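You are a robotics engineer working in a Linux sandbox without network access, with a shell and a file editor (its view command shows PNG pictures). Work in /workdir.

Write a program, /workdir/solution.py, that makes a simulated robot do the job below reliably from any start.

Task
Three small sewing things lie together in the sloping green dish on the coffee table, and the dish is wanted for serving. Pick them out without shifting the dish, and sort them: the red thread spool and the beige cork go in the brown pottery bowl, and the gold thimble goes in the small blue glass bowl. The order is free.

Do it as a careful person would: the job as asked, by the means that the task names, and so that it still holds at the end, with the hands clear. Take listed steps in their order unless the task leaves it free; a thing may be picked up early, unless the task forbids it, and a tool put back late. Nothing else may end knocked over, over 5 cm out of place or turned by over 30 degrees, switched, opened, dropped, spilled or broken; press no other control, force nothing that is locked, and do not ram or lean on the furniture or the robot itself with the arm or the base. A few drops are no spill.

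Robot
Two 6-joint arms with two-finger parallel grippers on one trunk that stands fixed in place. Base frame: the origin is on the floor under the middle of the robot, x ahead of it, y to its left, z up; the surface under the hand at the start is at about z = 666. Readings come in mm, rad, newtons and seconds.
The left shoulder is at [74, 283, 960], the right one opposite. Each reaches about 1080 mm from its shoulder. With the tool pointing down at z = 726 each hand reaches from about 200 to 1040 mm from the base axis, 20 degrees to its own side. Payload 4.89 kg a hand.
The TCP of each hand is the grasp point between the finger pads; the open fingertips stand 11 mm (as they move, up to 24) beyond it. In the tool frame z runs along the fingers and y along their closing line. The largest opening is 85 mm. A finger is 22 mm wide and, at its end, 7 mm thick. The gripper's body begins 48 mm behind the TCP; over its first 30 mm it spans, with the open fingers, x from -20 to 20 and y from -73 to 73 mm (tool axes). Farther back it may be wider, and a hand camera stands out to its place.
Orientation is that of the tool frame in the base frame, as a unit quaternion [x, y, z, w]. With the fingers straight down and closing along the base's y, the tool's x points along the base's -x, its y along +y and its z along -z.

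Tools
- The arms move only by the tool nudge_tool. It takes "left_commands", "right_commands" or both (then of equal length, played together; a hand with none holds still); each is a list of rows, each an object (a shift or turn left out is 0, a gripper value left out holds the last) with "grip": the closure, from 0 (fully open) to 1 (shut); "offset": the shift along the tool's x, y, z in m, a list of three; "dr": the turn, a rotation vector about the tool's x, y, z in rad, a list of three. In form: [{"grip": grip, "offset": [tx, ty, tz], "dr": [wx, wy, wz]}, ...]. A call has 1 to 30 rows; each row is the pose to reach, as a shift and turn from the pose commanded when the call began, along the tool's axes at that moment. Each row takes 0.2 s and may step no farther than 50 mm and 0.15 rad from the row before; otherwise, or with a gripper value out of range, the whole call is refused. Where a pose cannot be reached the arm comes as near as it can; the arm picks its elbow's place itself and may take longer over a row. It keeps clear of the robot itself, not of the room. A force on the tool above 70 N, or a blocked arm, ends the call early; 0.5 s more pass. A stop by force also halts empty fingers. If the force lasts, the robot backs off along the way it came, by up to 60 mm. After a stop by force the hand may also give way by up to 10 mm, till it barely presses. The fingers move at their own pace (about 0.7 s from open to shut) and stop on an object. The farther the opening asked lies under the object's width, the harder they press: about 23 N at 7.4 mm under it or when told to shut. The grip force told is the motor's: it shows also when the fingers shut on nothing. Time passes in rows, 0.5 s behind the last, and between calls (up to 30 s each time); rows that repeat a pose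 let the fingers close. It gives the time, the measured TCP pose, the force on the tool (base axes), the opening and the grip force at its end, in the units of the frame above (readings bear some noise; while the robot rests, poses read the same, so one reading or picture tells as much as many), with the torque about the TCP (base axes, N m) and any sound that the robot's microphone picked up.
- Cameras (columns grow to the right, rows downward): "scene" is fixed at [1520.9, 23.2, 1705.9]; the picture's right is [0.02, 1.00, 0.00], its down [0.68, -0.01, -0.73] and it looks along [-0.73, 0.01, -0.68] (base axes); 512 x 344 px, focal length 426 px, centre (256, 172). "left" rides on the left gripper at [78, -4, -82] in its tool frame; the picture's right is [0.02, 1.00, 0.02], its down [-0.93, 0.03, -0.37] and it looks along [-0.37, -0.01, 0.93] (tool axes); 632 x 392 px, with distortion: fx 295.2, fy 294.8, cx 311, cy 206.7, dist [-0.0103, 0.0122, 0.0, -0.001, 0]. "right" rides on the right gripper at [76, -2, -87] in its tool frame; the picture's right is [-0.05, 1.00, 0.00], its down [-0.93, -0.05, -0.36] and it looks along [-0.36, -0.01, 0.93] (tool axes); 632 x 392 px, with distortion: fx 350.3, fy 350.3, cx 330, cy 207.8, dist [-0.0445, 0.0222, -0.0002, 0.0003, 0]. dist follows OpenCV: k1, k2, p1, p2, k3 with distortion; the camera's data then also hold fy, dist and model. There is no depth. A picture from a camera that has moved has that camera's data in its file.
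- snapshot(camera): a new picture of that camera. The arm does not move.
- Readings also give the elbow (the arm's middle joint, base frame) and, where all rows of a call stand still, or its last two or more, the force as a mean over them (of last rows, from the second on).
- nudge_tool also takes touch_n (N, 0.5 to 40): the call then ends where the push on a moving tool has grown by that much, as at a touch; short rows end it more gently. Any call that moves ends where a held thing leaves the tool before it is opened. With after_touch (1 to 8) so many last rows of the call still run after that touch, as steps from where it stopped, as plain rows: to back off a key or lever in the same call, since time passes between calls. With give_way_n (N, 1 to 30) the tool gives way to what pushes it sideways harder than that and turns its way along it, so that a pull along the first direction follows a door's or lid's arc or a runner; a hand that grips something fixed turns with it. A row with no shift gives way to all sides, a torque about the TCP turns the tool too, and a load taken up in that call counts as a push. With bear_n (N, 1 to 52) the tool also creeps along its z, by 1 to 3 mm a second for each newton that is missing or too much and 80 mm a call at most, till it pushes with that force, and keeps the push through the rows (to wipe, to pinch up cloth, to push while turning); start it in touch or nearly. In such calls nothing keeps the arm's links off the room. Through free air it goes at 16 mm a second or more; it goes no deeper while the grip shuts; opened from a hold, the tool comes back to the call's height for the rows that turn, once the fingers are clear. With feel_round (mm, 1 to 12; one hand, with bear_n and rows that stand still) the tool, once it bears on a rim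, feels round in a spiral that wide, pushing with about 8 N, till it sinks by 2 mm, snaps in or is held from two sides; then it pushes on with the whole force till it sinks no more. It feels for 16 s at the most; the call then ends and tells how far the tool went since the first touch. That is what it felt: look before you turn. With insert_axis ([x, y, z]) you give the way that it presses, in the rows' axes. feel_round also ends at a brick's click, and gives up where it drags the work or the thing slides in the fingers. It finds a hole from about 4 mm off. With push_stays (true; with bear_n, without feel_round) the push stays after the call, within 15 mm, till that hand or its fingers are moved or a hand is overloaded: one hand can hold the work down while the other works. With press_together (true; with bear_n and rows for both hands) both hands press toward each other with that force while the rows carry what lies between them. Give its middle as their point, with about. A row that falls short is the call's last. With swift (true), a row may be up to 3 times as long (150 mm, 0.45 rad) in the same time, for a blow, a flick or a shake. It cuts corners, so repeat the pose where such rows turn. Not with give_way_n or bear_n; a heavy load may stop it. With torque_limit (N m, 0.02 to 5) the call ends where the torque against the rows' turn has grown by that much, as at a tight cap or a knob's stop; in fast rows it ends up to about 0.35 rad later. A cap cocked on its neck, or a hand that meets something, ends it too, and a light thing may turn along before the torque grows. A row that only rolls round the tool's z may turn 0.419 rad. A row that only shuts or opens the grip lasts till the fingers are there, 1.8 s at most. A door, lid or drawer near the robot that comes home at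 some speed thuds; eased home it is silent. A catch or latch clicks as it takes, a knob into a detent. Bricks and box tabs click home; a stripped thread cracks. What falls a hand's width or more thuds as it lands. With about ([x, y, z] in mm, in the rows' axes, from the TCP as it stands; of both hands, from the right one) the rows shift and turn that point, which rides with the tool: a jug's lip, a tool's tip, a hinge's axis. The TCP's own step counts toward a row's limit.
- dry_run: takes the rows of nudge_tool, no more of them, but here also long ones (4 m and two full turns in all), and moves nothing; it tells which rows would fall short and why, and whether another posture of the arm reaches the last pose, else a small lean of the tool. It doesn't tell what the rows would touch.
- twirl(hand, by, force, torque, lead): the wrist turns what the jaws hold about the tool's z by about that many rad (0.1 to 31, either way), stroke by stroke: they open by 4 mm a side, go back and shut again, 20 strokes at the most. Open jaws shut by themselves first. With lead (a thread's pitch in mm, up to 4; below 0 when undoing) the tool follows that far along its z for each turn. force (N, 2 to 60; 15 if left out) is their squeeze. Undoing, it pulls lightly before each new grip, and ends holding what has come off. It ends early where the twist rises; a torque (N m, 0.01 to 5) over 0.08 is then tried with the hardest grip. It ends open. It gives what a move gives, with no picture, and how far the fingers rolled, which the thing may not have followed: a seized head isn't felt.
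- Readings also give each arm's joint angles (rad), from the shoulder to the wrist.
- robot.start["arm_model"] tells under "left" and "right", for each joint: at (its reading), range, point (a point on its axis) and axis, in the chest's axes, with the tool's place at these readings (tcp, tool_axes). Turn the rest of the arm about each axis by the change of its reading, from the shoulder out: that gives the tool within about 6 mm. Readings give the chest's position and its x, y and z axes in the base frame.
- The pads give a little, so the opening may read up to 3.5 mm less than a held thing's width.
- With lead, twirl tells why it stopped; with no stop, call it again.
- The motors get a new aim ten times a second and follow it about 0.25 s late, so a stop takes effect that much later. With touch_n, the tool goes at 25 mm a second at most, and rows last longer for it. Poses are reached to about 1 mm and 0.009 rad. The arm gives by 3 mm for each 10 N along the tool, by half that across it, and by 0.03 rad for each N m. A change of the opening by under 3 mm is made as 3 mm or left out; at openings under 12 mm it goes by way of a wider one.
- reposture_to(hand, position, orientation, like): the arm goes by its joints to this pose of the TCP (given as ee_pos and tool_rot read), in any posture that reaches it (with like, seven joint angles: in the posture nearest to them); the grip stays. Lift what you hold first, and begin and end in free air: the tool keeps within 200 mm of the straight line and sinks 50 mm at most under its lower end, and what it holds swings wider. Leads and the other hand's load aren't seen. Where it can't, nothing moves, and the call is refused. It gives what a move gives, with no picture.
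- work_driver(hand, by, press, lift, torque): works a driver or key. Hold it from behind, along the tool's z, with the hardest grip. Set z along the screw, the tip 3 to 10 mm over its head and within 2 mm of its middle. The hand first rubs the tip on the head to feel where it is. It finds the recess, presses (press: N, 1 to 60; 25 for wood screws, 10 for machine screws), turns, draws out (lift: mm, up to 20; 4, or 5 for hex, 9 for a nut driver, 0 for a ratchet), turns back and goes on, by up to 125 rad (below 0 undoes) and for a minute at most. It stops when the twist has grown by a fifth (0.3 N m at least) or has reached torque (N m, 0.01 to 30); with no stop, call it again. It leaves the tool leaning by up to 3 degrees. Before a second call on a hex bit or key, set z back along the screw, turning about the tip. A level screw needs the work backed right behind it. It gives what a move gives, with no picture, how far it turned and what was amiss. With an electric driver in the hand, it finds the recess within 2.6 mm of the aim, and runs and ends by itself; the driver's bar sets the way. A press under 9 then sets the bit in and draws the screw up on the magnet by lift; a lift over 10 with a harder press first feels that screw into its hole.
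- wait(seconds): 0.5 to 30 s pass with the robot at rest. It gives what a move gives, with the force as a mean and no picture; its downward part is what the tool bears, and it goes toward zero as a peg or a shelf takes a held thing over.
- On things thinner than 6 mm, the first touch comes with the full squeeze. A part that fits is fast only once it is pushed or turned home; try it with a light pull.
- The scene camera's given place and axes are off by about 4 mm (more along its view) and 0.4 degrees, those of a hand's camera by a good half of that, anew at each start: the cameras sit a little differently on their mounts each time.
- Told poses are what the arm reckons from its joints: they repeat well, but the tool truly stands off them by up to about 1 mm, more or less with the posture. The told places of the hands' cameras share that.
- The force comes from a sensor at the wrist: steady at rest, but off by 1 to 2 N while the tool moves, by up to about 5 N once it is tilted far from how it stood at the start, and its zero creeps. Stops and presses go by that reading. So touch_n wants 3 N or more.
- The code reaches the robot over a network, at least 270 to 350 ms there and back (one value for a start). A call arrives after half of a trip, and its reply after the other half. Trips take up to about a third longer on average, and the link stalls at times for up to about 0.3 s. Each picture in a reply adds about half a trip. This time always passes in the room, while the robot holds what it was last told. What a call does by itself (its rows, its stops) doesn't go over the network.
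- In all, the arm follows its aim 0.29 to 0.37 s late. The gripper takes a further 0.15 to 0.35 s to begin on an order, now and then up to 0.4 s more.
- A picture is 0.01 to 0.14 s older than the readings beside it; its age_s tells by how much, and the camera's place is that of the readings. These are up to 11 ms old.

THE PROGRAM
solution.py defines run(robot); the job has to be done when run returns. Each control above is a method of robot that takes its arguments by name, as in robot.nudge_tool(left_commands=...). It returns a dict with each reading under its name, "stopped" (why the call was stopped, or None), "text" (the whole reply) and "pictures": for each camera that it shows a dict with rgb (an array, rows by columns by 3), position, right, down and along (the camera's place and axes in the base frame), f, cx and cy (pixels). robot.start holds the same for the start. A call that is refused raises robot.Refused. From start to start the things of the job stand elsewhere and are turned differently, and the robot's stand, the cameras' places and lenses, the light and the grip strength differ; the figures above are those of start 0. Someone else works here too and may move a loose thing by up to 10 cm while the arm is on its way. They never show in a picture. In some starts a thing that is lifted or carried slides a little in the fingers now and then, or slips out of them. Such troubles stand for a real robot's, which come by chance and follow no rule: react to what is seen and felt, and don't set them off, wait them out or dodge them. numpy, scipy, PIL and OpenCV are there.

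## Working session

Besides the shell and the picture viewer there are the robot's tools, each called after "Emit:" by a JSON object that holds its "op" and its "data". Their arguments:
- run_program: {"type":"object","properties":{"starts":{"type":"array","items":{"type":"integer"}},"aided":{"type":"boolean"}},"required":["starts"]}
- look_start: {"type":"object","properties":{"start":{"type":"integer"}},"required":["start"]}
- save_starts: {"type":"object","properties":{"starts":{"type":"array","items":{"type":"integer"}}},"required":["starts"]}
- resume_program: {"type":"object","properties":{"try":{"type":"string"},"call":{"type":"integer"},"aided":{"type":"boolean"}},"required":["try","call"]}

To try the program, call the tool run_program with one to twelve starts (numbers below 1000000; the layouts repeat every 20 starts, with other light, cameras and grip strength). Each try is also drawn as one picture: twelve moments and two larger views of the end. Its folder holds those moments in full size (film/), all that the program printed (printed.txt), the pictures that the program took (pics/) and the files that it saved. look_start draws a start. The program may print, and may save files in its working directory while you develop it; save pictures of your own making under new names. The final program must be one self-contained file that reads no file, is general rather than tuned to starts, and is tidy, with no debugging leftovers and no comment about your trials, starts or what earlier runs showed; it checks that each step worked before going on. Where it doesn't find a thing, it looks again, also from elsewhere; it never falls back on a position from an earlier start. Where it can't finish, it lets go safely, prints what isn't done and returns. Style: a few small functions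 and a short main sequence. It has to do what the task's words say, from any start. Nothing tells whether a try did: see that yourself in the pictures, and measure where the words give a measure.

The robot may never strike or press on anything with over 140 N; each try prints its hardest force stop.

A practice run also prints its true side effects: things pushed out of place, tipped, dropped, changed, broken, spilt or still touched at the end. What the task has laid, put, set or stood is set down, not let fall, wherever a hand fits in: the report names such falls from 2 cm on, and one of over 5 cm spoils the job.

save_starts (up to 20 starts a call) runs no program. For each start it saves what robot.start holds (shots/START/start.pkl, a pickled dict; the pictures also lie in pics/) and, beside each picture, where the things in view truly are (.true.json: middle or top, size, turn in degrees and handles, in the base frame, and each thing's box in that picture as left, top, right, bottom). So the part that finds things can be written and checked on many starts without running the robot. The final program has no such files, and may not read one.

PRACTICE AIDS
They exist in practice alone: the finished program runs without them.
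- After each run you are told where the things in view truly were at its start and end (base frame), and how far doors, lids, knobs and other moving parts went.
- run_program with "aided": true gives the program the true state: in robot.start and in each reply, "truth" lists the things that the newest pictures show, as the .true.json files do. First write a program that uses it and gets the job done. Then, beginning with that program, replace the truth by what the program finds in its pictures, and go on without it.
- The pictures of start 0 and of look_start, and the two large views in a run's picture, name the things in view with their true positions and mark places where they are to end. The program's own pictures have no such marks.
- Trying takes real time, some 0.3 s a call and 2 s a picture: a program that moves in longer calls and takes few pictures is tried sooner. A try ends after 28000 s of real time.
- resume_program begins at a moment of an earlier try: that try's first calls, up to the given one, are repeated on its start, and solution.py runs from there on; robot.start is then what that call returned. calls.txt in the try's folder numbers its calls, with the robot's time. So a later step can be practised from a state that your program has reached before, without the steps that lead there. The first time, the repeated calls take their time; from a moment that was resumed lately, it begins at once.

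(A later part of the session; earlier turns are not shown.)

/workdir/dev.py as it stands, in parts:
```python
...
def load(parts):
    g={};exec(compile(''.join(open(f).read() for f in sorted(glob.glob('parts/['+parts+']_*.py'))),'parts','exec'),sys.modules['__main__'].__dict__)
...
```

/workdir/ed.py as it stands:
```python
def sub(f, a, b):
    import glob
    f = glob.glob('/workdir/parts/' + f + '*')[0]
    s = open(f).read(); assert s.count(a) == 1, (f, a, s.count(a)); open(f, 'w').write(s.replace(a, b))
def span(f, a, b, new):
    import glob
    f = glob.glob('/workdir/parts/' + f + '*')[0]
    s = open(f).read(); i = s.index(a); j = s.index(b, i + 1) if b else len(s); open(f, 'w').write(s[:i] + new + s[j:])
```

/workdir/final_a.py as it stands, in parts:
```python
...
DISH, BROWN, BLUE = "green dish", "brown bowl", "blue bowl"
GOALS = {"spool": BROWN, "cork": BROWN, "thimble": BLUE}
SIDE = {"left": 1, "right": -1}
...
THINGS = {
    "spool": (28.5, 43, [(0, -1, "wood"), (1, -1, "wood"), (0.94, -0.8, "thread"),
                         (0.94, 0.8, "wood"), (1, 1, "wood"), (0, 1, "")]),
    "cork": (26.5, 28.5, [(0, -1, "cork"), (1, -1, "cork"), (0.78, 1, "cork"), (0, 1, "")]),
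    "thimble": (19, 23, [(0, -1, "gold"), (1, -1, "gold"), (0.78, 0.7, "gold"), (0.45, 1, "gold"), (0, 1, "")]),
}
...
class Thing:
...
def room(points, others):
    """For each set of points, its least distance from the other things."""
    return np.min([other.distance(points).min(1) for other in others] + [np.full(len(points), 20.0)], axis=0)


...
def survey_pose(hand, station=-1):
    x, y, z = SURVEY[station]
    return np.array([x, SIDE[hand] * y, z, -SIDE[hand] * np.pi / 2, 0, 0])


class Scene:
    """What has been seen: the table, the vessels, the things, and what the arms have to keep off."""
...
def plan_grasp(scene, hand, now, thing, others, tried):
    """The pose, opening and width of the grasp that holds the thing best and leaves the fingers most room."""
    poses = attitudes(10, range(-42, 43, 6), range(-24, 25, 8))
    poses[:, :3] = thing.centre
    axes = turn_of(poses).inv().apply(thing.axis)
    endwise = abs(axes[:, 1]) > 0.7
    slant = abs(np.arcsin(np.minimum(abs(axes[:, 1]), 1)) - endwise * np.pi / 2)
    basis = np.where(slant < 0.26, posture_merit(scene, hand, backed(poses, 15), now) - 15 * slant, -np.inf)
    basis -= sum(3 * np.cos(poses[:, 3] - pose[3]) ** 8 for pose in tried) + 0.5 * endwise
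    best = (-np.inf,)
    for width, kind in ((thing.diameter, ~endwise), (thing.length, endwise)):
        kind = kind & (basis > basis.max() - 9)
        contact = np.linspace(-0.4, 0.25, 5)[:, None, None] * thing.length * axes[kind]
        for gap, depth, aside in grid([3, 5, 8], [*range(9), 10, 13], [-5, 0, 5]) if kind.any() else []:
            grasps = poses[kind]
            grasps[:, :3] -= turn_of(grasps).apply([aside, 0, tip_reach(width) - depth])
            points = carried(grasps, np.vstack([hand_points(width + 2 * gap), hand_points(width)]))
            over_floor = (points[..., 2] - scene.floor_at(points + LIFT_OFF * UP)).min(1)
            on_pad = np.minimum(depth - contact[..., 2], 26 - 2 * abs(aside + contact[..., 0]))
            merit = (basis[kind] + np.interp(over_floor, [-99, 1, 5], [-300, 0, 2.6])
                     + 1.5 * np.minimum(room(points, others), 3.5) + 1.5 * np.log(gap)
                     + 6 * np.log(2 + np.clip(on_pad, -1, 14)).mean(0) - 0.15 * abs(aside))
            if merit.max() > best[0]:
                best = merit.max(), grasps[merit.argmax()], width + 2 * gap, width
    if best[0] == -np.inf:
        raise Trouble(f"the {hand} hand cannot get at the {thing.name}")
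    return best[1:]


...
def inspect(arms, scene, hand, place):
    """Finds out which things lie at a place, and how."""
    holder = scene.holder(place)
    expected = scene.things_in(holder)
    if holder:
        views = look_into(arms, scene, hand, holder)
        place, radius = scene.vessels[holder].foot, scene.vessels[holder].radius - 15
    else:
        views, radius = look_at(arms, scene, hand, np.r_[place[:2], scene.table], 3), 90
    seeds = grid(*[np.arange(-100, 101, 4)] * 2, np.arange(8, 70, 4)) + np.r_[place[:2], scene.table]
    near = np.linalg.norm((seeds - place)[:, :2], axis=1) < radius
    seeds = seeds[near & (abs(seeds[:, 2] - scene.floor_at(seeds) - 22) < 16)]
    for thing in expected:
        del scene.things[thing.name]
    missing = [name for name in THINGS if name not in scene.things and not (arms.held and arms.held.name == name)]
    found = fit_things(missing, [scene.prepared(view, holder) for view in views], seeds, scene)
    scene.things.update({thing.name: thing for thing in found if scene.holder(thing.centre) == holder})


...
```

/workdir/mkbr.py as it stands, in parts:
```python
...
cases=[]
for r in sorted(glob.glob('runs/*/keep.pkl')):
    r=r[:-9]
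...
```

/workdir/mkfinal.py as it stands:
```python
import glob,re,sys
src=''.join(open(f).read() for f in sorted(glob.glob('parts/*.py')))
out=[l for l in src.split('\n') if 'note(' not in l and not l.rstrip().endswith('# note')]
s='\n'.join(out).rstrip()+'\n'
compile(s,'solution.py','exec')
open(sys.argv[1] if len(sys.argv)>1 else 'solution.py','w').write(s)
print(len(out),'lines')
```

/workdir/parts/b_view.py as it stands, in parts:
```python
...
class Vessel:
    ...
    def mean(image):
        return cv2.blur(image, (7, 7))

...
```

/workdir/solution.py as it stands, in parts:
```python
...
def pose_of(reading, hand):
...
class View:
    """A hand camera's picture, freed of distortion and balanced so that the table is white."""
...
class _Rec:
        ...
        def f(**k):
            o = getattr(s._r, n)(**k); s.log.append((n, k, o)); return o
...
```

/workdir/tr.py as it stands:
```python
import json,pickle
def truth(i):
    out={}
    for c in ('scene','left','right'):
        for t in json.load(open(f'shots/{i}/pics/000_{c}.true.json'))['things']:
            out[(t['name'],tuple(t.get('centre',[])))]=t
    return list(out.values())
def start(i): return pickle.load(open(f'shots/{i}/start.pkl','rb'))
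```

```bash
cd /workdir && cat > crowd.py <<'E'
from dev import *
import re
last=[]
def note(*a,**k): last[:]=a
src=''.join(open(f).read() for f in sorted(glob.glob('parts/*.py'))).replace("1.5 * np.minimum(room(points, others), 3.5)","np.interp(room(points, others), [-20, 0, 3.5], [-20*WT, 0, 5.25])")
exec(src)
np.set_printoptions(precision=1,suppress=True,linewidth=200)
for r in sys.argv[1:]:
    K=pickle.load(open(r+'/keep.pkl','rb'));n=0
    for j,(holder,place,missing,nv),ves,th in K:
        if holder!=BROWN or 'thimble' not in missing or len(th)<3: continue
        n+=1
        if n>3: break
        sc=Scene.__new__(Scene);sc.vessels={n:Vessel(n,f,R,1) for n,(f,R) in ves.items()};sc.obstacles={h:cKDTree([[0,0,0]]) for h in SIDE}
        T={n:Thing(**t) for n,t in th.items()};h='right'
        for WT in (1.5,5,15):
            p=plan_grasp(sc,h,survey_pose(h),T['thimble'],[T['spool'],T['cork']],[]);print(r[-3:],j,WT,p[0][3:],last[-1])
E
time python crowd.py runs/020_start306 runs/020_start309 runs/020_start300
```

```text
306 114 1.5 [ 2.6  0.5 -0.3] [ 5.   4.   5.   1.1 -5.   5.  60. ]
306 114 5 [ 2.4  0.2 -0.1] [ 3.   0.   5.  -0.8 -0.7  3.8 60. ]
306 114 15 [ 2.4  0.1 -0.1] [ 5.   0.   5.  -3.2  0.3  3.8 60. ]
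306 126 1.5 [ 2.6  0.5 -0.3] [ 3.   4.   5.   1.2 -3.2  5.3 60. ]
306 126 5 [ 2.6  0.2 -0.1] [ 5.   0.   5.  -0.3  0.3  5.3 60. ]
306 126 15 [ 2.6  0.2 -0.1] [ 5.   0.   5.  -0.3  0.3  5.3 60. ]
306 139 1.5 [ 2.6  0.4 -0.2] [ 3.   3.   5.   1.4 -1.5  1.  60. ]
306 139 5 [ 2.6  0.2 -0.1] [ 3.   0.   5.   1.1  0.2  1.  60. ]
306 139 15 [ 2.6  0.2 -0.1] [ 3.   0.   5.   1.1  0.2  1.  60. ]
309 114 1.5 [ 2.8 -0.3 -0. ] [ 3.   3.   5.   1.5 -2.8  4.1 60. ]
309 114 5 [ 3.  -0.4  0.1] [ 8.   0.  -5.   1.5  0.9  6.9 60. ]
309 114 15 [ 3.  -0.4  0.1] [ 8.   0.  -5.   1.5  0.9  6.9 60. ]
309 126 1.5 [ 3.  -0.5  0.1] [  3.    1.   -5.    0.4  -1.8 112.   60. ]
309 126 5 [ 3.  -0.4  0.1] [  3.    0.   -5.   -0.4  -0.2 112.   60. ]
309 126 15 [ 3.  -0.4  0.1] [  3.    1.   -5.   -1.6  -0.1 112.   60. ]
309 139 1.5 [ 3.1 -0.4  0.1] [  3.    0.   -5.   -1.6  -0.2 111.8  60. ]
309 139 5 [ 3.1 -0.4  0.1] [  3.    0.   -5.   -1.6  -0.2 111.8  60. ]
309 139 15 [ 3.1 -0.4  0.1] [  3.    0.   -5.   -1.6  -0.2 111.8  60. ]
300 114 1.5 [ 0.7 -0.1 -0.2] [ 3.   2.   5.   1.5 -5.6  0.4 60. ]
300 114 5 [ 0.7  0.1 -0.1] [ 3.   0.  -5.  -1.7  0.6  0.4 60. ]
300 114 15 [ 0.7  0.1 -0.1] [ 3.   0.  -5.  -1.7  0.6  0.4 60. ]
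300 125 1.5 [ 0.5  0.2 -0.1] [ 8.   3.   0.   1.6 -7.2  0.6 60. ]
300 125 5 [ 0.7  0.  -0.2] [ 3.   1.  -5.  -2.1 -0.4 11.3 60. ]
300 125 15 [ 0.7  0.  -0.2] [ 3.   1.  -5.  -2.1 -0.4 11.3 60. ]
300 136 1.5 [ 0.5  0.1 -0.1] [ 3.   2.   0.   1.2 -1.1 13.9 60. ]
300 136 5 [ 0.5  0.2 -0.1] [ 3.   0.  -5.   0.2  2.5 14.3 60. ]
300 136 15 [ 0.5  0.2 -0.1] [ 3.   0.  -5.   0.2  2.5 14.3 60. ]
real	2m16.312s
user	2m15.655s
sys	0m0.684s
```

```bash
cd /workdir && python - <<'E'
from tr import *
import numpy as np,glob
def seg(p,a,b):
    t=np.clip((p-a)@(b-a)/np.sum((b-a)**2),0,1);return np.linalg.norm(a+t*(b-a)-p),np.linalg.norm(b-a)
P=[]
for i in range(20):
    T={}
    for k in (i,100+i,120+i,140+i):
        try: T.update({t['name']:np.array(t['centre'][:2],float) for t in truth(k) if 'centre' in t})
        except Exception: pass
    try: d,br,bl=T['glazed dish'],T['porridge bowl'],T['tea light bowl']
    except KeyError: print(i,'?');continue
    a,La=seg(br,d,bl);b,Lb=seg(bl,d,br)
    pa=2*np.sqrt(max(70**2-a*a,0))/La;pb=2*np.sqrt(max(43**2-b*b,0))/Lb;P.append((pa,pb))
    print(i,'brown off thimble path %.0f (%.2f), blue off spool path %.0f (%.2f)'%(a,pa,b,pb))
print(np.mean(P,0))
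E
grep -h "slipped" runs/*/printed.txt | sort | uniq -c; ls -d runs/*/ | wc -l
```

```text
0 brown off thimble path 468 (0.00), blue off spool path 371 (0.00)
1 brown off thimble path 404 (0.00), blue off spool path 424 (0.00)
2 brown off thimble path 445 (0.00), blue off spool path 317 (0.00)
3 brown off thimble path 245 (0.00), blue off spool path 183 (0.00)
4 brown off thimble path 462 (0.00), blue off spool path 427 (0.00)
5 brown off thimble path 288 (0.00), blue off spool path 230 (0.00)
6 brown off thimble path 224 (0.00), blue off spool path 384 (0.00)
7 brown off thimble path 189 (0.00), blue off spool path 265 (0.00)
8 brown off thimble path 333 (0.00), blue off spool path 281 (0.00)
9 brown off thimble path 354 (0.00), blue off spool path 297 (0.00)
10 brown off thimble path 459 (0.00), blue off spool path 303 (0.00)
11 brown off thimble path 219 (0.00), blue off spool path 206 (0.00)
12 brown off thimble path 220 (0.00), blue off spool path 195 (0.00)
13 brown off thimble path 264 (0.00), blue off spool path 286 (0.00)
14 brown off thimble path 295 (0.00), blue off spool path 520 (0.00)
15 brown off thimble path 204 (0.00), blue off spool path 231 (0.00)
16 brown off thimble path 274 (0.00), blue off spool path 206 (0.00)
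17 brown off thimble path 288 (0.00), blue off spool path 317 (0.00)
18 brown off thimble path 186 (0.00), blue off spool path 328 (0.00)
19 brown off thimble path 284 (0.00), blue off spool path 455 (0.00)
[0. 0.]
      1 Trouble: the cork has slipped out of the fingers
      1 Trouble: the spool has slipped out of the fingers
     12 Trouble: the thimble has slipped out of the fingers
88
```

```bash
cd /workdir && python - <<'E'
from ed import *
sub('f','''    missing = [name for name in THINGS if name not in scene.things and not (arms.held and arms.held.name == name)]
''','''    missing = [name for name in THINGS if name not in scene.things and not (arms.held and arms.held.name == name)]
    if holder in GOALS.values():     # a bowl holds only what a hand has let go of
        missing = [name for name in missing if name in arms.left_at]
''')
E
python mkfinal.py && python -c "import solution" && diff final_a.py solution.py; awk 'length>120' solution.py; grep -n "note\|truth\|STAGED\|pickle\|open(" solution.py; cp solution.py final_b.py; md5sum solution.py; rm -rf /tmp/br; df -h /workdir | tail -1
```

```text
1070 lines
125c125
<         self.redness, self.yellowness, self.tint = red - green, green - blue, red - blue
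---
>         self.redness, self.yellowness, self.tint, self.brightness = red - green, green - blue, red - blue, green
160,161c160,163
<         r, y, inside = self.redness, self.yellowness, self.outline(vessel.surface())
<         glaze = np.median(r[inside * self.free > 0]) if np.any(inside * self.free) else 0
---
>         share = 0.75 if vessel.name == BROWN else 1      # that bowl is paler toward its rim
>         inside = self.outline(vessel.foot + share * (vessel.surface() - vessel.foot))
>         r, y, seen = self.redness, self.yellowness, inside * self.free > 0
>         red, yellow, light = (np.median(image[seen]) if seen.any() else 0 for image in (r, y, self.brightness))
163c165
<             self.ground = between(r, -9, glaze + 0.08, 0.04) * between(y, 0.5, 9, 0.1)
---
>             self.ground = between(r, -9, red + 0.08, 0.04) * between(y, 0.5, 9, 0.1)
165,166c167,170
<             gleam = between(y, -9, 0.17, 0.06) * between(r, y - 0.13, glaze, 0.04)
<             self.ground = np.maximum(between(r, 0.8 * glaze, glaze + 0.3, 0.06), gleam)
---
>             glaze = between(r, 0.8 * red, red + 0.3, 0.06) * between(y, -9, yellow + 0.3, 0.1)
>             shade = between(self.brightness, -9, light - 0.2, 0.11)     # a thing's shaded side looks brown too
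>             gleam = between(y, -9, 0.17, 0.06) * between(r, y - 0.13, red, 0.04)
>             self.ground = np.maximum(glaze * (1 - 0.4 * shade), gleam)
930a935,936
>     if holder in GOALS.values():     # a bowl holds only what a hand has let go of
>         missing = [name for name in missing if name in arms.left_at]
726455b0e16d5a2cb81992e073562931  solution.py
/dev/vda        252G  6.2G   75G   8% /
```

Emit:
{"op": "run_program", "data": {"starts": [310,311,312,313,314,315,316,317,318,319]}}

```text
start 310: the program ran to its end; ended at 358 s after 133 calls; force stops 0; side effects: none; picture: runs/021_start310/film.png
truly, at the start (base frame, mm): thread spool middle [783.0, -129.0, 632.0], turned 88.0 degrees; porridge bowl middle [648.0, 302.0, 630.0], turned -4.0 degrees; cork middle [807.0, -144.0, 622.0], turned 48.0 degrees; thimble middle [795.0, -123.0, 616.0], turned -165.0 degrees; tea light bowl middle [548.0, -317.0, 627.0], turned -144.0 degrees; pebble middle [777.0, 81.0, 613.0], turned -148.0 degrees; pebble middle [725.0, -7.0, 613.0], turned 115.0 degrees; candlestick middle [867.0, 137.0, 687.0], turned 57.0 degrees; glazed dish middle [790.0, -134.0, 623.0], turned 88.0 degrees
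truly, at the end (base frame, mm): thread spool middle [652.0, 290.0, 621.0], turned -37.0 degrees; porridge bowl middle [645.0, 303.0, 630.0], turned -1.0 degrees; cork middle [636.0, 316.0, 619.0], turned 35.0 degrees; thimble middle [543.0, -319.0, 616.0], turned -163.0 degrees; tea light bowl middle [548.0, -317.0, 627.0], turned -144.0 degrees
truly, parts that move: table lamp switch turns from 0 (shut) to 20 (open) degrees: -0 at the start, -0 to -0 on the way, -0 at the end
The spool is in the brown bowl.
The cork is in the brown bowl.
The thimble is in the blue bowl.

start 311: the program ran to its end; ended at 346 s after 129 calls; force stops 0; side effects: none; picture: runs/021_start311/film.png
truly, at the start (base frame, mm): thread spool middle [767.0, -97.0, 674.0], turned 91.0 degrees; porridge bowl middle [473.0, 193.0, 677.0], turned -24.0 degrees; cork middle [800.0, -107.0, 667.0], turned 125.0 degrees; thimble middle [797.0, -82.0, 662.0], turned -30.0 degrees; tea light bowl middle [395.0, -15.0, 673.0], turned -112.0 degrees; pebble middle [731.0, 63.0, 658.0], turned 124.0 degrees; pebble middle [676.0, 13.0, 658.0], turned 66.0 degrees; candlestick middle [844.0, 278.0, 739.0], turned 121.0 degrees
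truly, at the end (base frame, mm): thread spool middle [481.0, 188.0, 673.0], turned 98.0 degrees; porridge bowl middle [473.0, 193.0, 677.0], turned -24.0 degrees; cork middle [454.0, 202.0, 664.0], turned 12.0 degrees; thimble middle [391.0, -20.0, 662.0], turned -53.0 degrees; tea light bowl middle [395.0, -15.0, 673.0], turned -112.0 degrees
truly, parts that move: table lamp switch turns from 0 (shut) to 20 (open) degrees: -0 at the start, -0 to -0 on the way, -0 at the end
The spool is in the brown bowl.
The cork is in the brown bowl.
The thimble is in the blue bowl.

start 312: the program ran to its end; ended at 346 s after 128 calls; force stops 0; side effects: none; picture: runs/021_start312/film.png
truly, at the start (base frame, mm): thread spool middle [484.0, -152.0, 672.0], turned -2.0 degrees; porridge bowl middle [498.0, 186.0, 673.0], turned 180.0 degrees; cork middle [470.0, -183.0, 665.0], turned -59.0 degrees; thimble middle [503.0, -173.0, 658.0], turned 95.0 degrees; tea light bowl middle [706.0, 51.0, 669.0], turned -170.0 degrees; candlestick middle [767.0, -269.0, 734.0], turned 43.0 degrees; table lamp middle [520.0, -384.0, 864.0], turned -2.0 degrees; pebble middle [716.0, -156.0, 655.0], turned 110.0 degrees; table lamp switch middle [474.0, -291.0, 712.0], turned to -0.0 degrees (shut 0.0, open 20.0); reading glasses middle [841.0, -565.0, 710.0], turned 22.0 degrees; pebble middle [619.0, -108.0, 655.0], turned -11.0 degrees; glazed dish middle [484.0, -169.0, 666.0], turned -2.0 degrees
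truly, at the end (base frame, mm): thread spool middle [511.0, 198.0, 670.0], turned 8.0 degrees; porridge bowl middle [498.0, 186.0, 673.0], turned 180.0 degrees; cork middle [486.0, 167.0, 667.0], turned 139.0 degrees; thimble middle [706.0, 50.0, 658.0], turned -113.0 degrees; tea light bowl middle [706.0, 51.0, 669.0], turned -170.0 degrees
truly, parts that move: table lamp switch turns from 0 (shut) to 20 (open) degrees: -0 at the start, -0 to -0 on the way, -0 at the end
The spool is in the brown bowl.
The cork is in the brown bowl.
The thimble is in the blue bowl.

start 313: the program ran to its end; ended at 335 s after 129 calls; force stops 0; side effects: none; picture: runs/021_start313/film.png
truly, at the start (base frame, mm): thread spool middle [700.0, -148.0, 607.0], turned 11.0 degrees; porridge bowl middle [713.0, 157.0, 612.0], turned -26.0 degrees; cork middle [725.0, -179.0, 603.0], turned -94.0 degrees; thimble middle [721.0, -154.0, 597.0], turned 151.0 degrees; tea light bowl middle [426.0, 42.0, 608.0], turned 113.0 degrees; glazed dish middle [709.0, -169.0, 604.0], turned 86.0 degrees; table lamp switch middle [818.0, -183.0, 645.0], turned to -0.0 degrees (shut 0.0, open 20.0); candlestick middle [832.0, 91.0, 664.0], turned 114.0 degrees; pebble middle [658.0, 11.0, 594.0], turned 141.0 degrees; pebble middle [769.0, 35.0, 594.0], turned 124.0 degrees; table lamp middle [903.0, -146.0, 781.0], turned 86.0 degrees
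truly, at the end (base frame, mm): thread spool middle [702.0, 171.0, 602.0], turned -58.0 degrees; porridge bowl middle [711.0, 156.0, 612.0], turned -25.0 degrees; cork middle [723.0, 135.0, 606.0], turned 72.0 degrees; thimble middle [417.0, 37.0, 597.0], turned 152.0 degrees; tea light bowl middle [426.0, 42.0, 608.0], turned 113.0 degrees
truly, parts that move: table lamp switch turns from 0 (shut) to 20 (open) degrees: -0 at the start, -0 to -0 on the way, -0 at the end
The spool is in the brown bowl.
The cork is in the brown bowl.
The thimble is in the blue bowl.

start 314: the program ran to its end; ended at 338 s after 130 calls; force stops 0; side effects: none; picture: runs/021_start314/film.png
truly, at the start (base frame, mm): thread spool middle [732.0, -249.0, 671.0], turned 82.0 degrees; porridge bowl middle [451.0, -296.0, 673.0], turned -95.0 degrees; cork middle [762.0, -264.0, 664.0], turned -6.0 degrees; thimble middle [757.0, -232.0, 658.0], turned -177.0 degrees; tea light bowl middle [556.0, 247.0, 669.0], turned -130.0 degrees; candlestick middle [858.0, 53.0, 731.0], turned 29.0 degrees; glazed dish middle [749.0, -249.0, 665.0], turned 84.0 degrees; pebble middle [672.0, -86.0, 655.0], turned 131.0 degrees
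truly, at the end (base frame, mm): thread spool middle [462.0, -296.0, 670.0], turned 82.0 degrees; porridge bowl middle [451.0, -296.0, 673.0], turned -94.0 degrees; cork middle [426.0, -298.0, 667.0], turned 48.0 degrees; thimble middle [547.0, 240.0, 658.0], turned -176.0 degrees; tea light bowl middle [556.0, 247.0, 669.0], turned -130.0 degrees
truly, parts that move: table lamp switch turns from 0 (shut) to 20 (open) degrees: -0 at the start, -0 to -0 on the way, -0 at the end
The spool is in the brown bowl.
The cork is in the brown bowl.
The thimble is in the blue bowl.

start 315: the program ran to its end; ended at 316 s after 128 calls; force stops 0; side effects: none; picture: runs/021_start315/film.png
truly, at the start (base frame, mm): thread spool middle [767.0, -197.0, 696.0], turned 85.0 degrees; porridge bowl middle [555.0, -61.0, 698.0], turned -2.0 degrees; cork middle [801.0, -206.0, 688.0], turned 88.0 degrees; thimble middle [790.0, -185.0, 682.0], turned 162.0 degrees; tea light bowl middle [498.0, -296.0, 694.0], turned -95.0 degrees; pebble middle [710.0, -5.0, 678.0], turned 136.0 degrees; pebble middle [808.0, 54.0, 678.0], turned -174.0 degrees; candlestick middle [905.0, 128.0, 760.0], turned 26.0 degrees; glazed dish middle [785.0, -199.0, 689.0], turned 85.0 degrees; table lamp switch middle [909.0, -216.0, 736.0], turned to -0.0 degrees (shut 0.0, open 20.0)
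truly, at the end (base frame, mm): thread spool middle [562.0, -62.0, 694.0], turned 77.0 degrees; porridge bowl middle [554.0, -61.0, 698.0], turned -2.0 degrees; cork middle [529.0, -60.0, 691.0], turned 99.0 degrees; thimble middle [495.0, -301.0, 682.0], turned 153.0 degrees; tea light bowl middle [498.0, -296.0, 694.0], turned -95.0 degrees
truly, parts that move: table lamp switch turns from 0 (shut) to 20 (open) degrees: -0 at the start, -0 to -0 on the way, -0 at the end
The spool is in the brown bowl.
The cork is in the brown bowl.
The thimble is in the blue bowl.

start 316: the program ran to its end; ended at 329 s after 129 calls; force stops 0; side effects: none; picture: runs/021_start316/film.png
truly, at the start (base frame, mm): thread spool middle [758.0, -200.0, 643.0], turned 84.0 degrees; porridge bowl middle [415.0, -160.0, 641.0], turned 2.0 degrees; cork middle [787.0, -209.0, 634.0], turned 86.0 degrees; thimble middle [807.0, -205.0, 639.0], turned 87.0 degrees; tea light bowl middle [621.0, 25.0, 638.0], turned -75.0 degrees; pebble middle [718.0, -36.0, 625.0], turned 74.0 degrees; pebble middle [788.0, 7.0, 625.0], turned -171.0 degrees; glazed dish middle [774.0, -199.0, 634.0], turned 86.0 degrees; candlestick middle [907.0, 136.0, 698.0], turned 116.0 degrees
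truly, at the end (base frame, mm): thread spool middle [418.0, -162.0, 632.0], turned 66.0 degrees; porridge bowl middle [415.0, -161.0, 641.0], turned 2.0 degrees; cork middle [403.0, -183.0, 638.0], turned 141.0 degrees; thimble middle [622.0, 28.0, 628.0], turned 76.0 degrees; tea light bowl middle [621.0, 25.0, 638.0], turned -75.0 degrees
truly, parts that move: table lamp switch turns from 0 (shut) to 20 (open) degrees: -0 at the start, -0 to -0 on the way, -0 at the end
The spool is in the brown bowl.
The cork is in the brown bowl.
The thimble is in the blue bowl.

start 317: the program ran to its end; ended at 350 s after 129 calls; force stops 0; side effects: none; picture: runs/021_start317/film.png
truly, at the start (base frame, mm): thread spool middle [489.0, -148.0, 690.0], turned 0.0 degrees; porridge bowl middle [752.0, 197.0, 692.0], turned 104.0 degrees; cork middle [482.0, -183.0, 683.0], turned 5.0 degrees; thimble middle [505.0, -169.0, 677.0], turned 93.0 degrees; tea light bowl middle [968.0, -46.0, 688.0], turned 175.0 degrees; candlestick middle [852.0, -312.0, 756.0], turned -20.0 degrees; table lamp middle [534.0, -382.0, 886.0], turned 0.0 degrees; table lamp switch middle [484.0, -290.0, 731.0], turned to -0.0 degrees (shut 0.0, open 20.0); pebble middle [676.0, -124.0, 673.0], turned 61.0 degrees; reading glasses middle [863.0, -481.0, 678.0], turned 20.0 degrees; pebble middle [647.0, -70.0, 673.0], turned 24.0 degrees; glazed dish middle [490.0, -166.0, 684.0], turned 0.0 degrees
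truly, at the end (base frame, mm): thread spool middle [768.0, 206.0, 689.0], turned -5.0 degrees; porridge bowl middle [752.0, 197.0, 692.0], turned 104.0 degrees; cork middle [727.0, 200.0, 686.0], turned 109.0 degrees; thimble middle [960.0, -37.0, 677.0], turned 76.0 degrees; tea light bowl middle [968.0, -46.0, 688.0], turned 175.0 degrees
truly, parts that move: table lamp switch turns from 0 (shut) to 20 (open) degrees: -0 at the start, -0 to -0 on the way, -0 at the end
The spool is in the brown bowl.
The cork is in the brown bowl.
The thimble is in the blue bowl.

start 318: the program ran to its end; ended at 344 s after 129 calls; force stops 0; side effects: none; picture: runs/021_start318/film.png
truly, at the start (base frame, mm): thread spool middle [512.0, -101.0, 685.0], turned 1.0 degrees; porridge bowl middle [633.0, 127.0, 687.0], turned -37.0 degrees; cork middle [507.0, -136.0, 677.0], turned -79.0 degrees; thimble middle [527.0, -122.0, 677.0], turned 49.0 degrees; tea light bowl middle [952.0, 51.0, 684.0], turned -31.0 degrees; table lamp switch middle [507.0, -243.0, 725.0], turned to -0.0 degrees (shut 0.0, open 20.0); table lamp middle [558.0, -335.0, 880.0], turned 1.0 degrees; glazed dish middle [513.0, -119.0, 678.0], turned 1.0 degrees
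truly, at the end (base frame, mm): thread spool middle [648.0, 118.0, 678.0], turned 11.0 degrees; porridge bowl middle [633.0, 127.0, 687.0], turned -37.0 degrees; cork middle [606.0, 124.0, 680.0], turned 35.0 degrees; thimble middle [956.0, 50.0, 672.0], turned 74.0 degrees; tea light bowl middle [952.0, 51.0, 684.0], turned -31.0 degrees
truly, parts that move: table lamp switch turns from 0 (shut) to 20 (open) degrees: -0 at the start, -0 to -0 on the way, -0 at the end
The spool is in the brown bowl.
The cork is in the brown bowl.
The thimble is in the blue bowl.

start 319: the program ran to its end; ended at 337 s after 129 calls; force stops 0; side effects: none; picture: runs/021_start319/film.png
truly, at the start (base frame, mm): thread spool middle [730.0, -133.0, 642.0], turned 92.0 degrees; porridge bowl middle [469.0, -229.0, 644.0], turned -127.0 degrees; cork middle [758.0, -157.0, 635.0], turned -19.0 degrees; thimble middle [751.0, -135.0, 629.0], turned 151.0 degrees; tea light bowl middle [590.0, 281.0, 641.0], turned -106.0 degrees; pebble middle [709.0, 55.0, 626.0], turned -172.0 degrees; candlestick middle [852.0, 137.0, 700.0], turned 93.0 degrees; pebble middle [665.0, -26.0, 626.0], turned 97.0 degrees; glazed dish middle [742.0, -148.0, 636.0], turned 87.0 degrees; table lamp switch middle [856.0, -160.0, 679.0], turned to -0.0 degrees (shut 0.0, open 20.0)
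truly, at the end (base frame, mm): thread spool middle [465.0, -215.0, 634.0], turned 120.0 degrees; porridge bowl middle [468.0, -231.0, 644.0], turned -129.0 degrees; cork middle [476.0, -248.0, 634.0], turned -31.0 degrees; thimble middle [584.0, 277.0, 630.0], turned 156.0 degrees; tea light bowl middle [590.0, 281.0, 641.0], turned -106.0 degrees
truly, parts that move: table lamp switch turns from 0 (shut) to 20 (open) degrees: -0 at the start, -0 to -0 on the way, -0 at the end
The spool is in the brown bowl.
The cork is in the brown bowl.
The thimble is in the blue bowl.
```

```bash
cd /workdir && ls runs/021_start316/film && cat > dishchk.py <<'E'
import glob,json,sys
from solution import *
def view(f,op):
    p={k:np.array(v) if isinstance(v,list) else v for k,v in json.load(open(f+'.json')).items()};p['rgb']=cv2.imread(f+'.png')[...,::-1]
    t=Rotation.from_matrix(np.array([p['right'],p['down'],p['along']]).T@np.array([[0,1,0],[-.93,0,-.368],[-.368,0,.93]]))
    return View(p,pose_of({'left_tool_rot':t.as_quat(),'left_joint angles':[0]*7,'left_ee_pos':p['position']-t.apply([77,0,-85])},'left'),op,np.zeros(3))
for r in sorted(glob.glob('runs/021_*')):
    print(r,[(f.split('/')[-1],cv2.imread(f).shape) for f in sorted(glob.glob(r+'/film/*'))][::11])
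E
python dishchk.py | head -2; md5sum solution.py runs/021_start310/solution.py
```

```text
00_0s.png
01_21s.png
02_52s.png
03_68s.png
04_96s.png
05_117s.png
06_136s.png
07_165s.png
08_207s.png
09_243s.png
10_289s.png
11_329s.png
runs/021_start310 [('00_0s.png', (400, 640, 3)), ('11_358s.png', (400, 640, 3))]
runs/021_start311 [('00_0s.png', (400, 640, 3)), ('11_346s.png', (400, 640, 3))]
726455b0e16d5a2cb81992e073562931  solution.py
726455b0e16d5a2cb81992e073562931  runs/021_start310/solution.py
```

View /workdir/runs/021_start316/film.png

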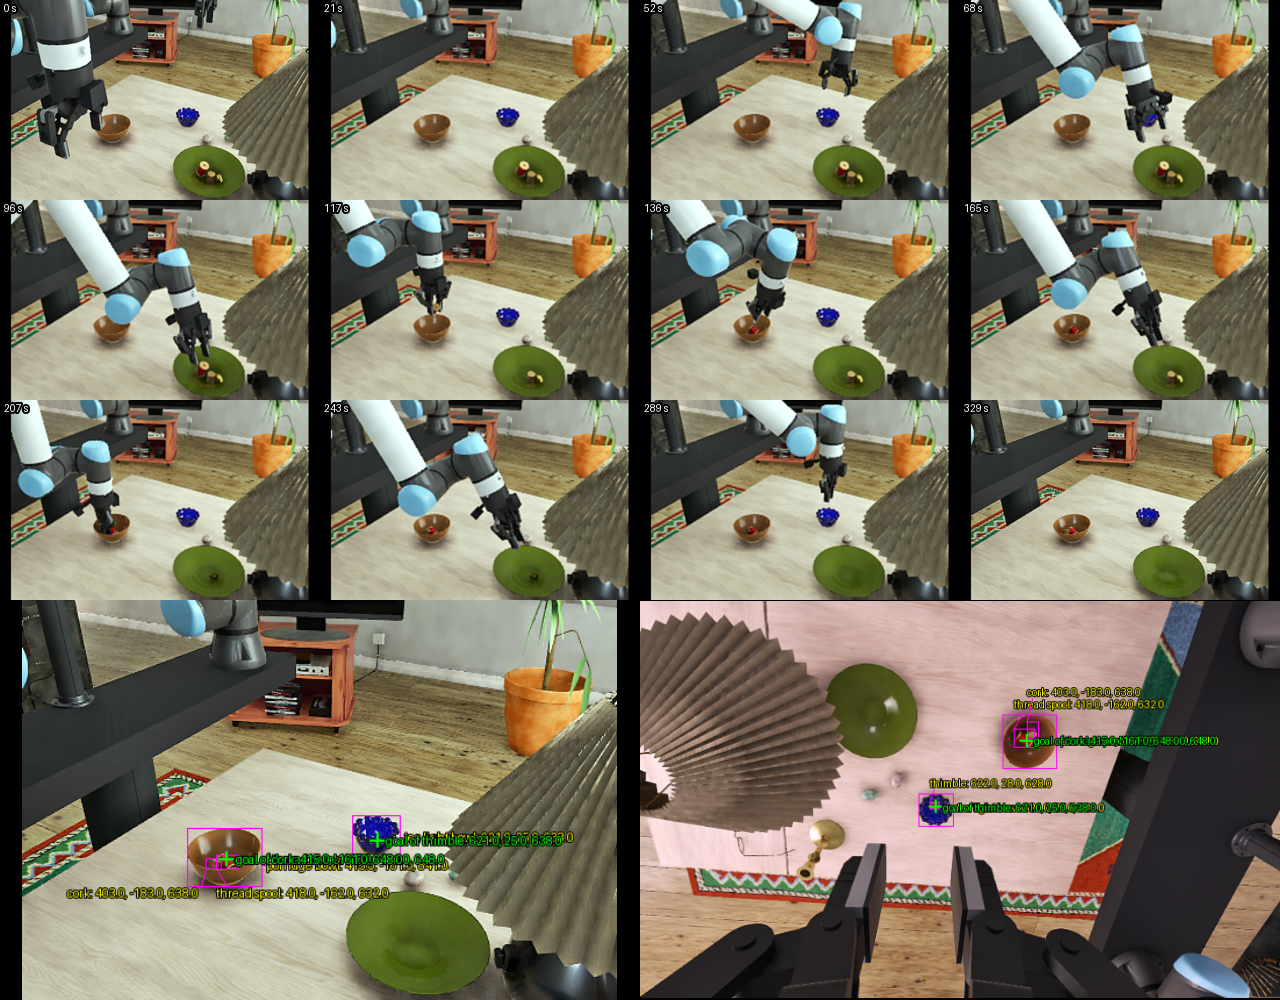

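```bash
cd /workdir && cat > dishchk.py <<'E'
import glob,cv2,numpy as np
def hull(f):
    im=cv2.imread(f);b,g,r=np.log(cv2.GaussianBlur(im.astype(np.float32),(0,0),.7)+10).transpose(2,0,1)
    m=cv2.morphologyEx(((r-g<-.02)&(g-b>.45)).astype(np.uint8),cv2.MORPH_OPEN,np.ones((7,7)))
    c=max(cv2.findContours(m,cv2.RETR_EXTERNAL,cv2.CHAIN_APPROX_NONE)[0],key=cv2.contourArea);h=cv2.convexHull(c);M=cv2.moments(h)
    return im,h,np.array([M['m10'],M['m01']])/M['m00'],cv2.boundingRect(h)[2]
T=[]
for r in sorted(glob.glob('runs/021_*')):
    F=sorted(glob.glob(r+'/film/*'));_,h0,c0,w=hull(F[1]);im,h1,c1,_=hull(F[-1])
    print(r,'dish %d px wide, shift px'%w,(c1-c0).round(2),'~%.1f mm'%(np.linalg.norm(c1-c0)*210/w))
    cv2.polylines(im,[h0],True,(255,0,255),1);cv2.putText(im,r[-3:],(5,30),0,1,(255,255,255),2);T.append(cv2.resize(im,(400,250),interpolation=cv2.INTER_AREA))
T+=[0*T[0]]*2
cv2.imwrite('pics/o.png',np.vstack([np.hstack(T[i:i+4]) for i in (0,4,8)]))
E
python dishchk.py
```

```text
runs/021_start310 dish 111 px wide, shift px [-0.23  0.07] ~0.5 mm
runs/021_start311 dish 122 px wide, shift px [ 0.56 -0.19] ~1.0 mm
runs/021_start312 dish 92 px wide, shift px [ 0.11 -0.04] ~0.3 mm
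runs/021_start313 dish 121 px wide, shift px [-2.76  2.36] ~6.3 mm
runs/021_start314 dish 108 px wide, shift px [0.15 0.02] ~0.3 mm
runs/021_start315 dish 78 px wide, shift px [0.67 5.57] ~15.1 mm
runs/021_start316 dish 142 px wide, shift px [-0.01 -0.01] ~0.0 mm
runs/021_start317 dish 79 px wide, shift px [-4.79  2.7 ] ~14.6 mm
runs/021_start318 dish 112 px wide, shift px [-0.14 -0.21] ~0.5 mm
runs/021_start319 dish 229 px wide, shift px [-0.01  0.07] ~0.1 mm
```

View /workdir/pics/o.png

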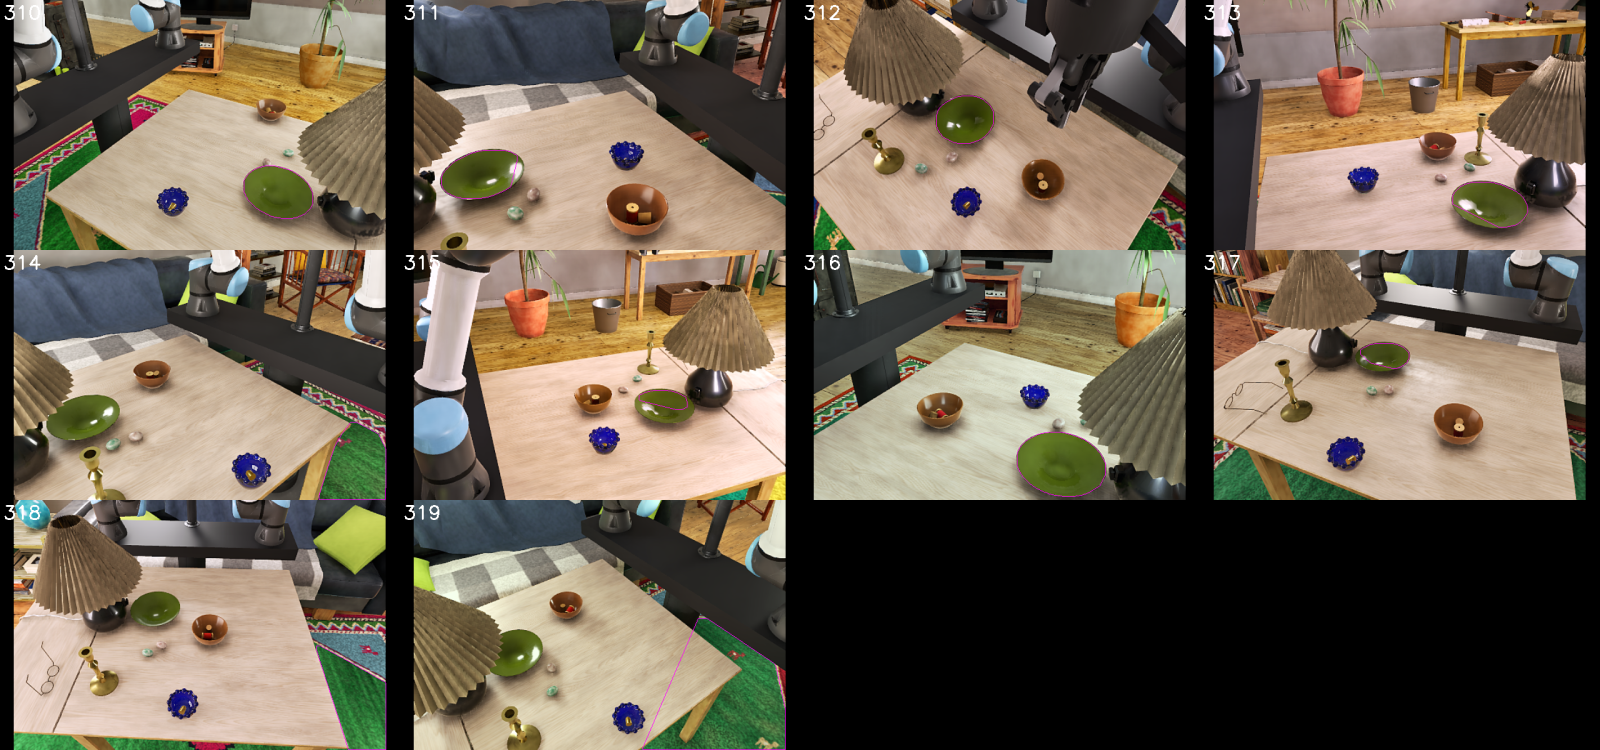

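```bash
cd /workdir && cat > dishchk.py <<'E'
import glob,cv2,numpy as np
from scipy import optimize,ndimage
BOX=[(278,192,35,27),(82,174,42,25),(165,119,30,24),(290,204,38,24),(83,167,37,23),(264,156,30,17),(261,214,45,33),(184,106,26,15),(155,109,25,18),(112,152,31,23)]
T=[]
for r,b in zip(sorted(glob.glob('runs/021_*')),BOX):
    F=sorted(glob.glob(r+'/film/*'));x,y,a,c=np.array(b)*1.6
    I=[cv2.imread(f) for f in (F[1],F[-1])];A,B=[cv2.GaussianBlur(i[...,0].astype(np.float32),(0,0),1) for i in I]
    Y,X=np.mgrid[:400,:640];q=np.hypot((X-x)/a,(Y-y)/c);m=(q>.8)&(q<1.15)
    s=optimize.least_squares(lambda p:ndimage.map_coordinates(B,[Y[m]+p[1],X[m]+p[0]],order=3,output=float,mode='nearest')*p[2]-A[m],[0,0,1],loss='soft_l1',f_scale=6).x
    print(r[-3:],'shift px',s[:2].round(2),'~%.1f mm'%np.hypot(s[0]*105/a,s[1]*105/c))
    crop=lambda im:cv2.getRectSubPix(im,(156,120),(x,y))
    T.append(np.vstack([crop(I[0]),crop(I[1]),crop(cv2.convertScaleAbs(cv2.absdiff(*I),alpha=3))]))
cv2.imwrite('pics/o.png',np.hstack(T))
E
python dishchk.py
```

```text
310 shift px [-0.21 -0.04] ~0.4 mm
311 shift px [-0.06 -0.1 ] ~0.3 mm
312 shift px [0.16 0.25] ~0.8 mm
313 shift px [-0.14 -0.04] ~0.3 mm
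314 shift px [ 0.08 -0.08] ~0.3 mm
315 shift px [-0.03  0.13] ~0.5 mm
316 shift px [-0.18 -0.12] ~0.3 mm
317 shift px [ 0.21 -0.11] ~0.7 mm
318 shift px [0.07 0.01] ~0.2 mm
319 shift px [-0.1  -0.07] ~0.3 mm
```

View /workdir/pics/o.png

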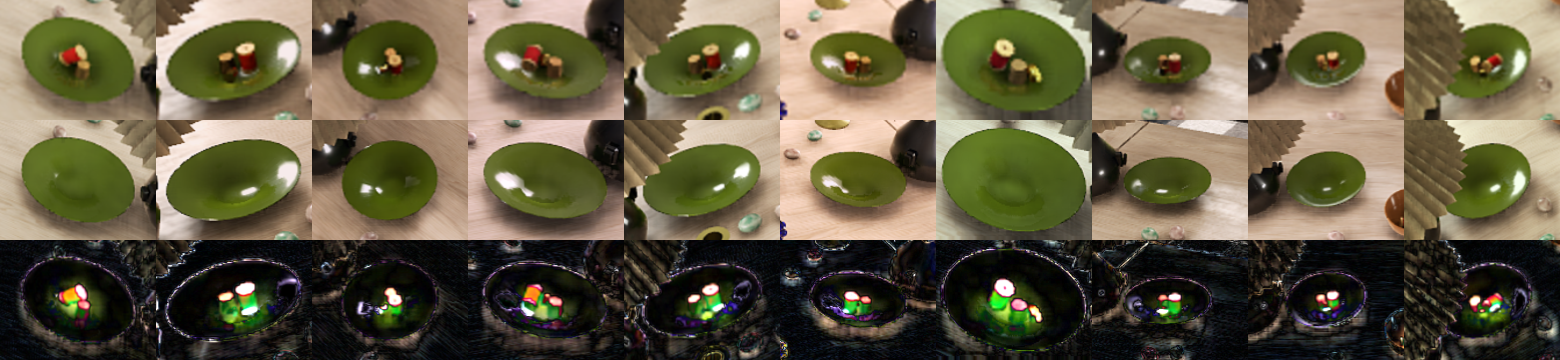

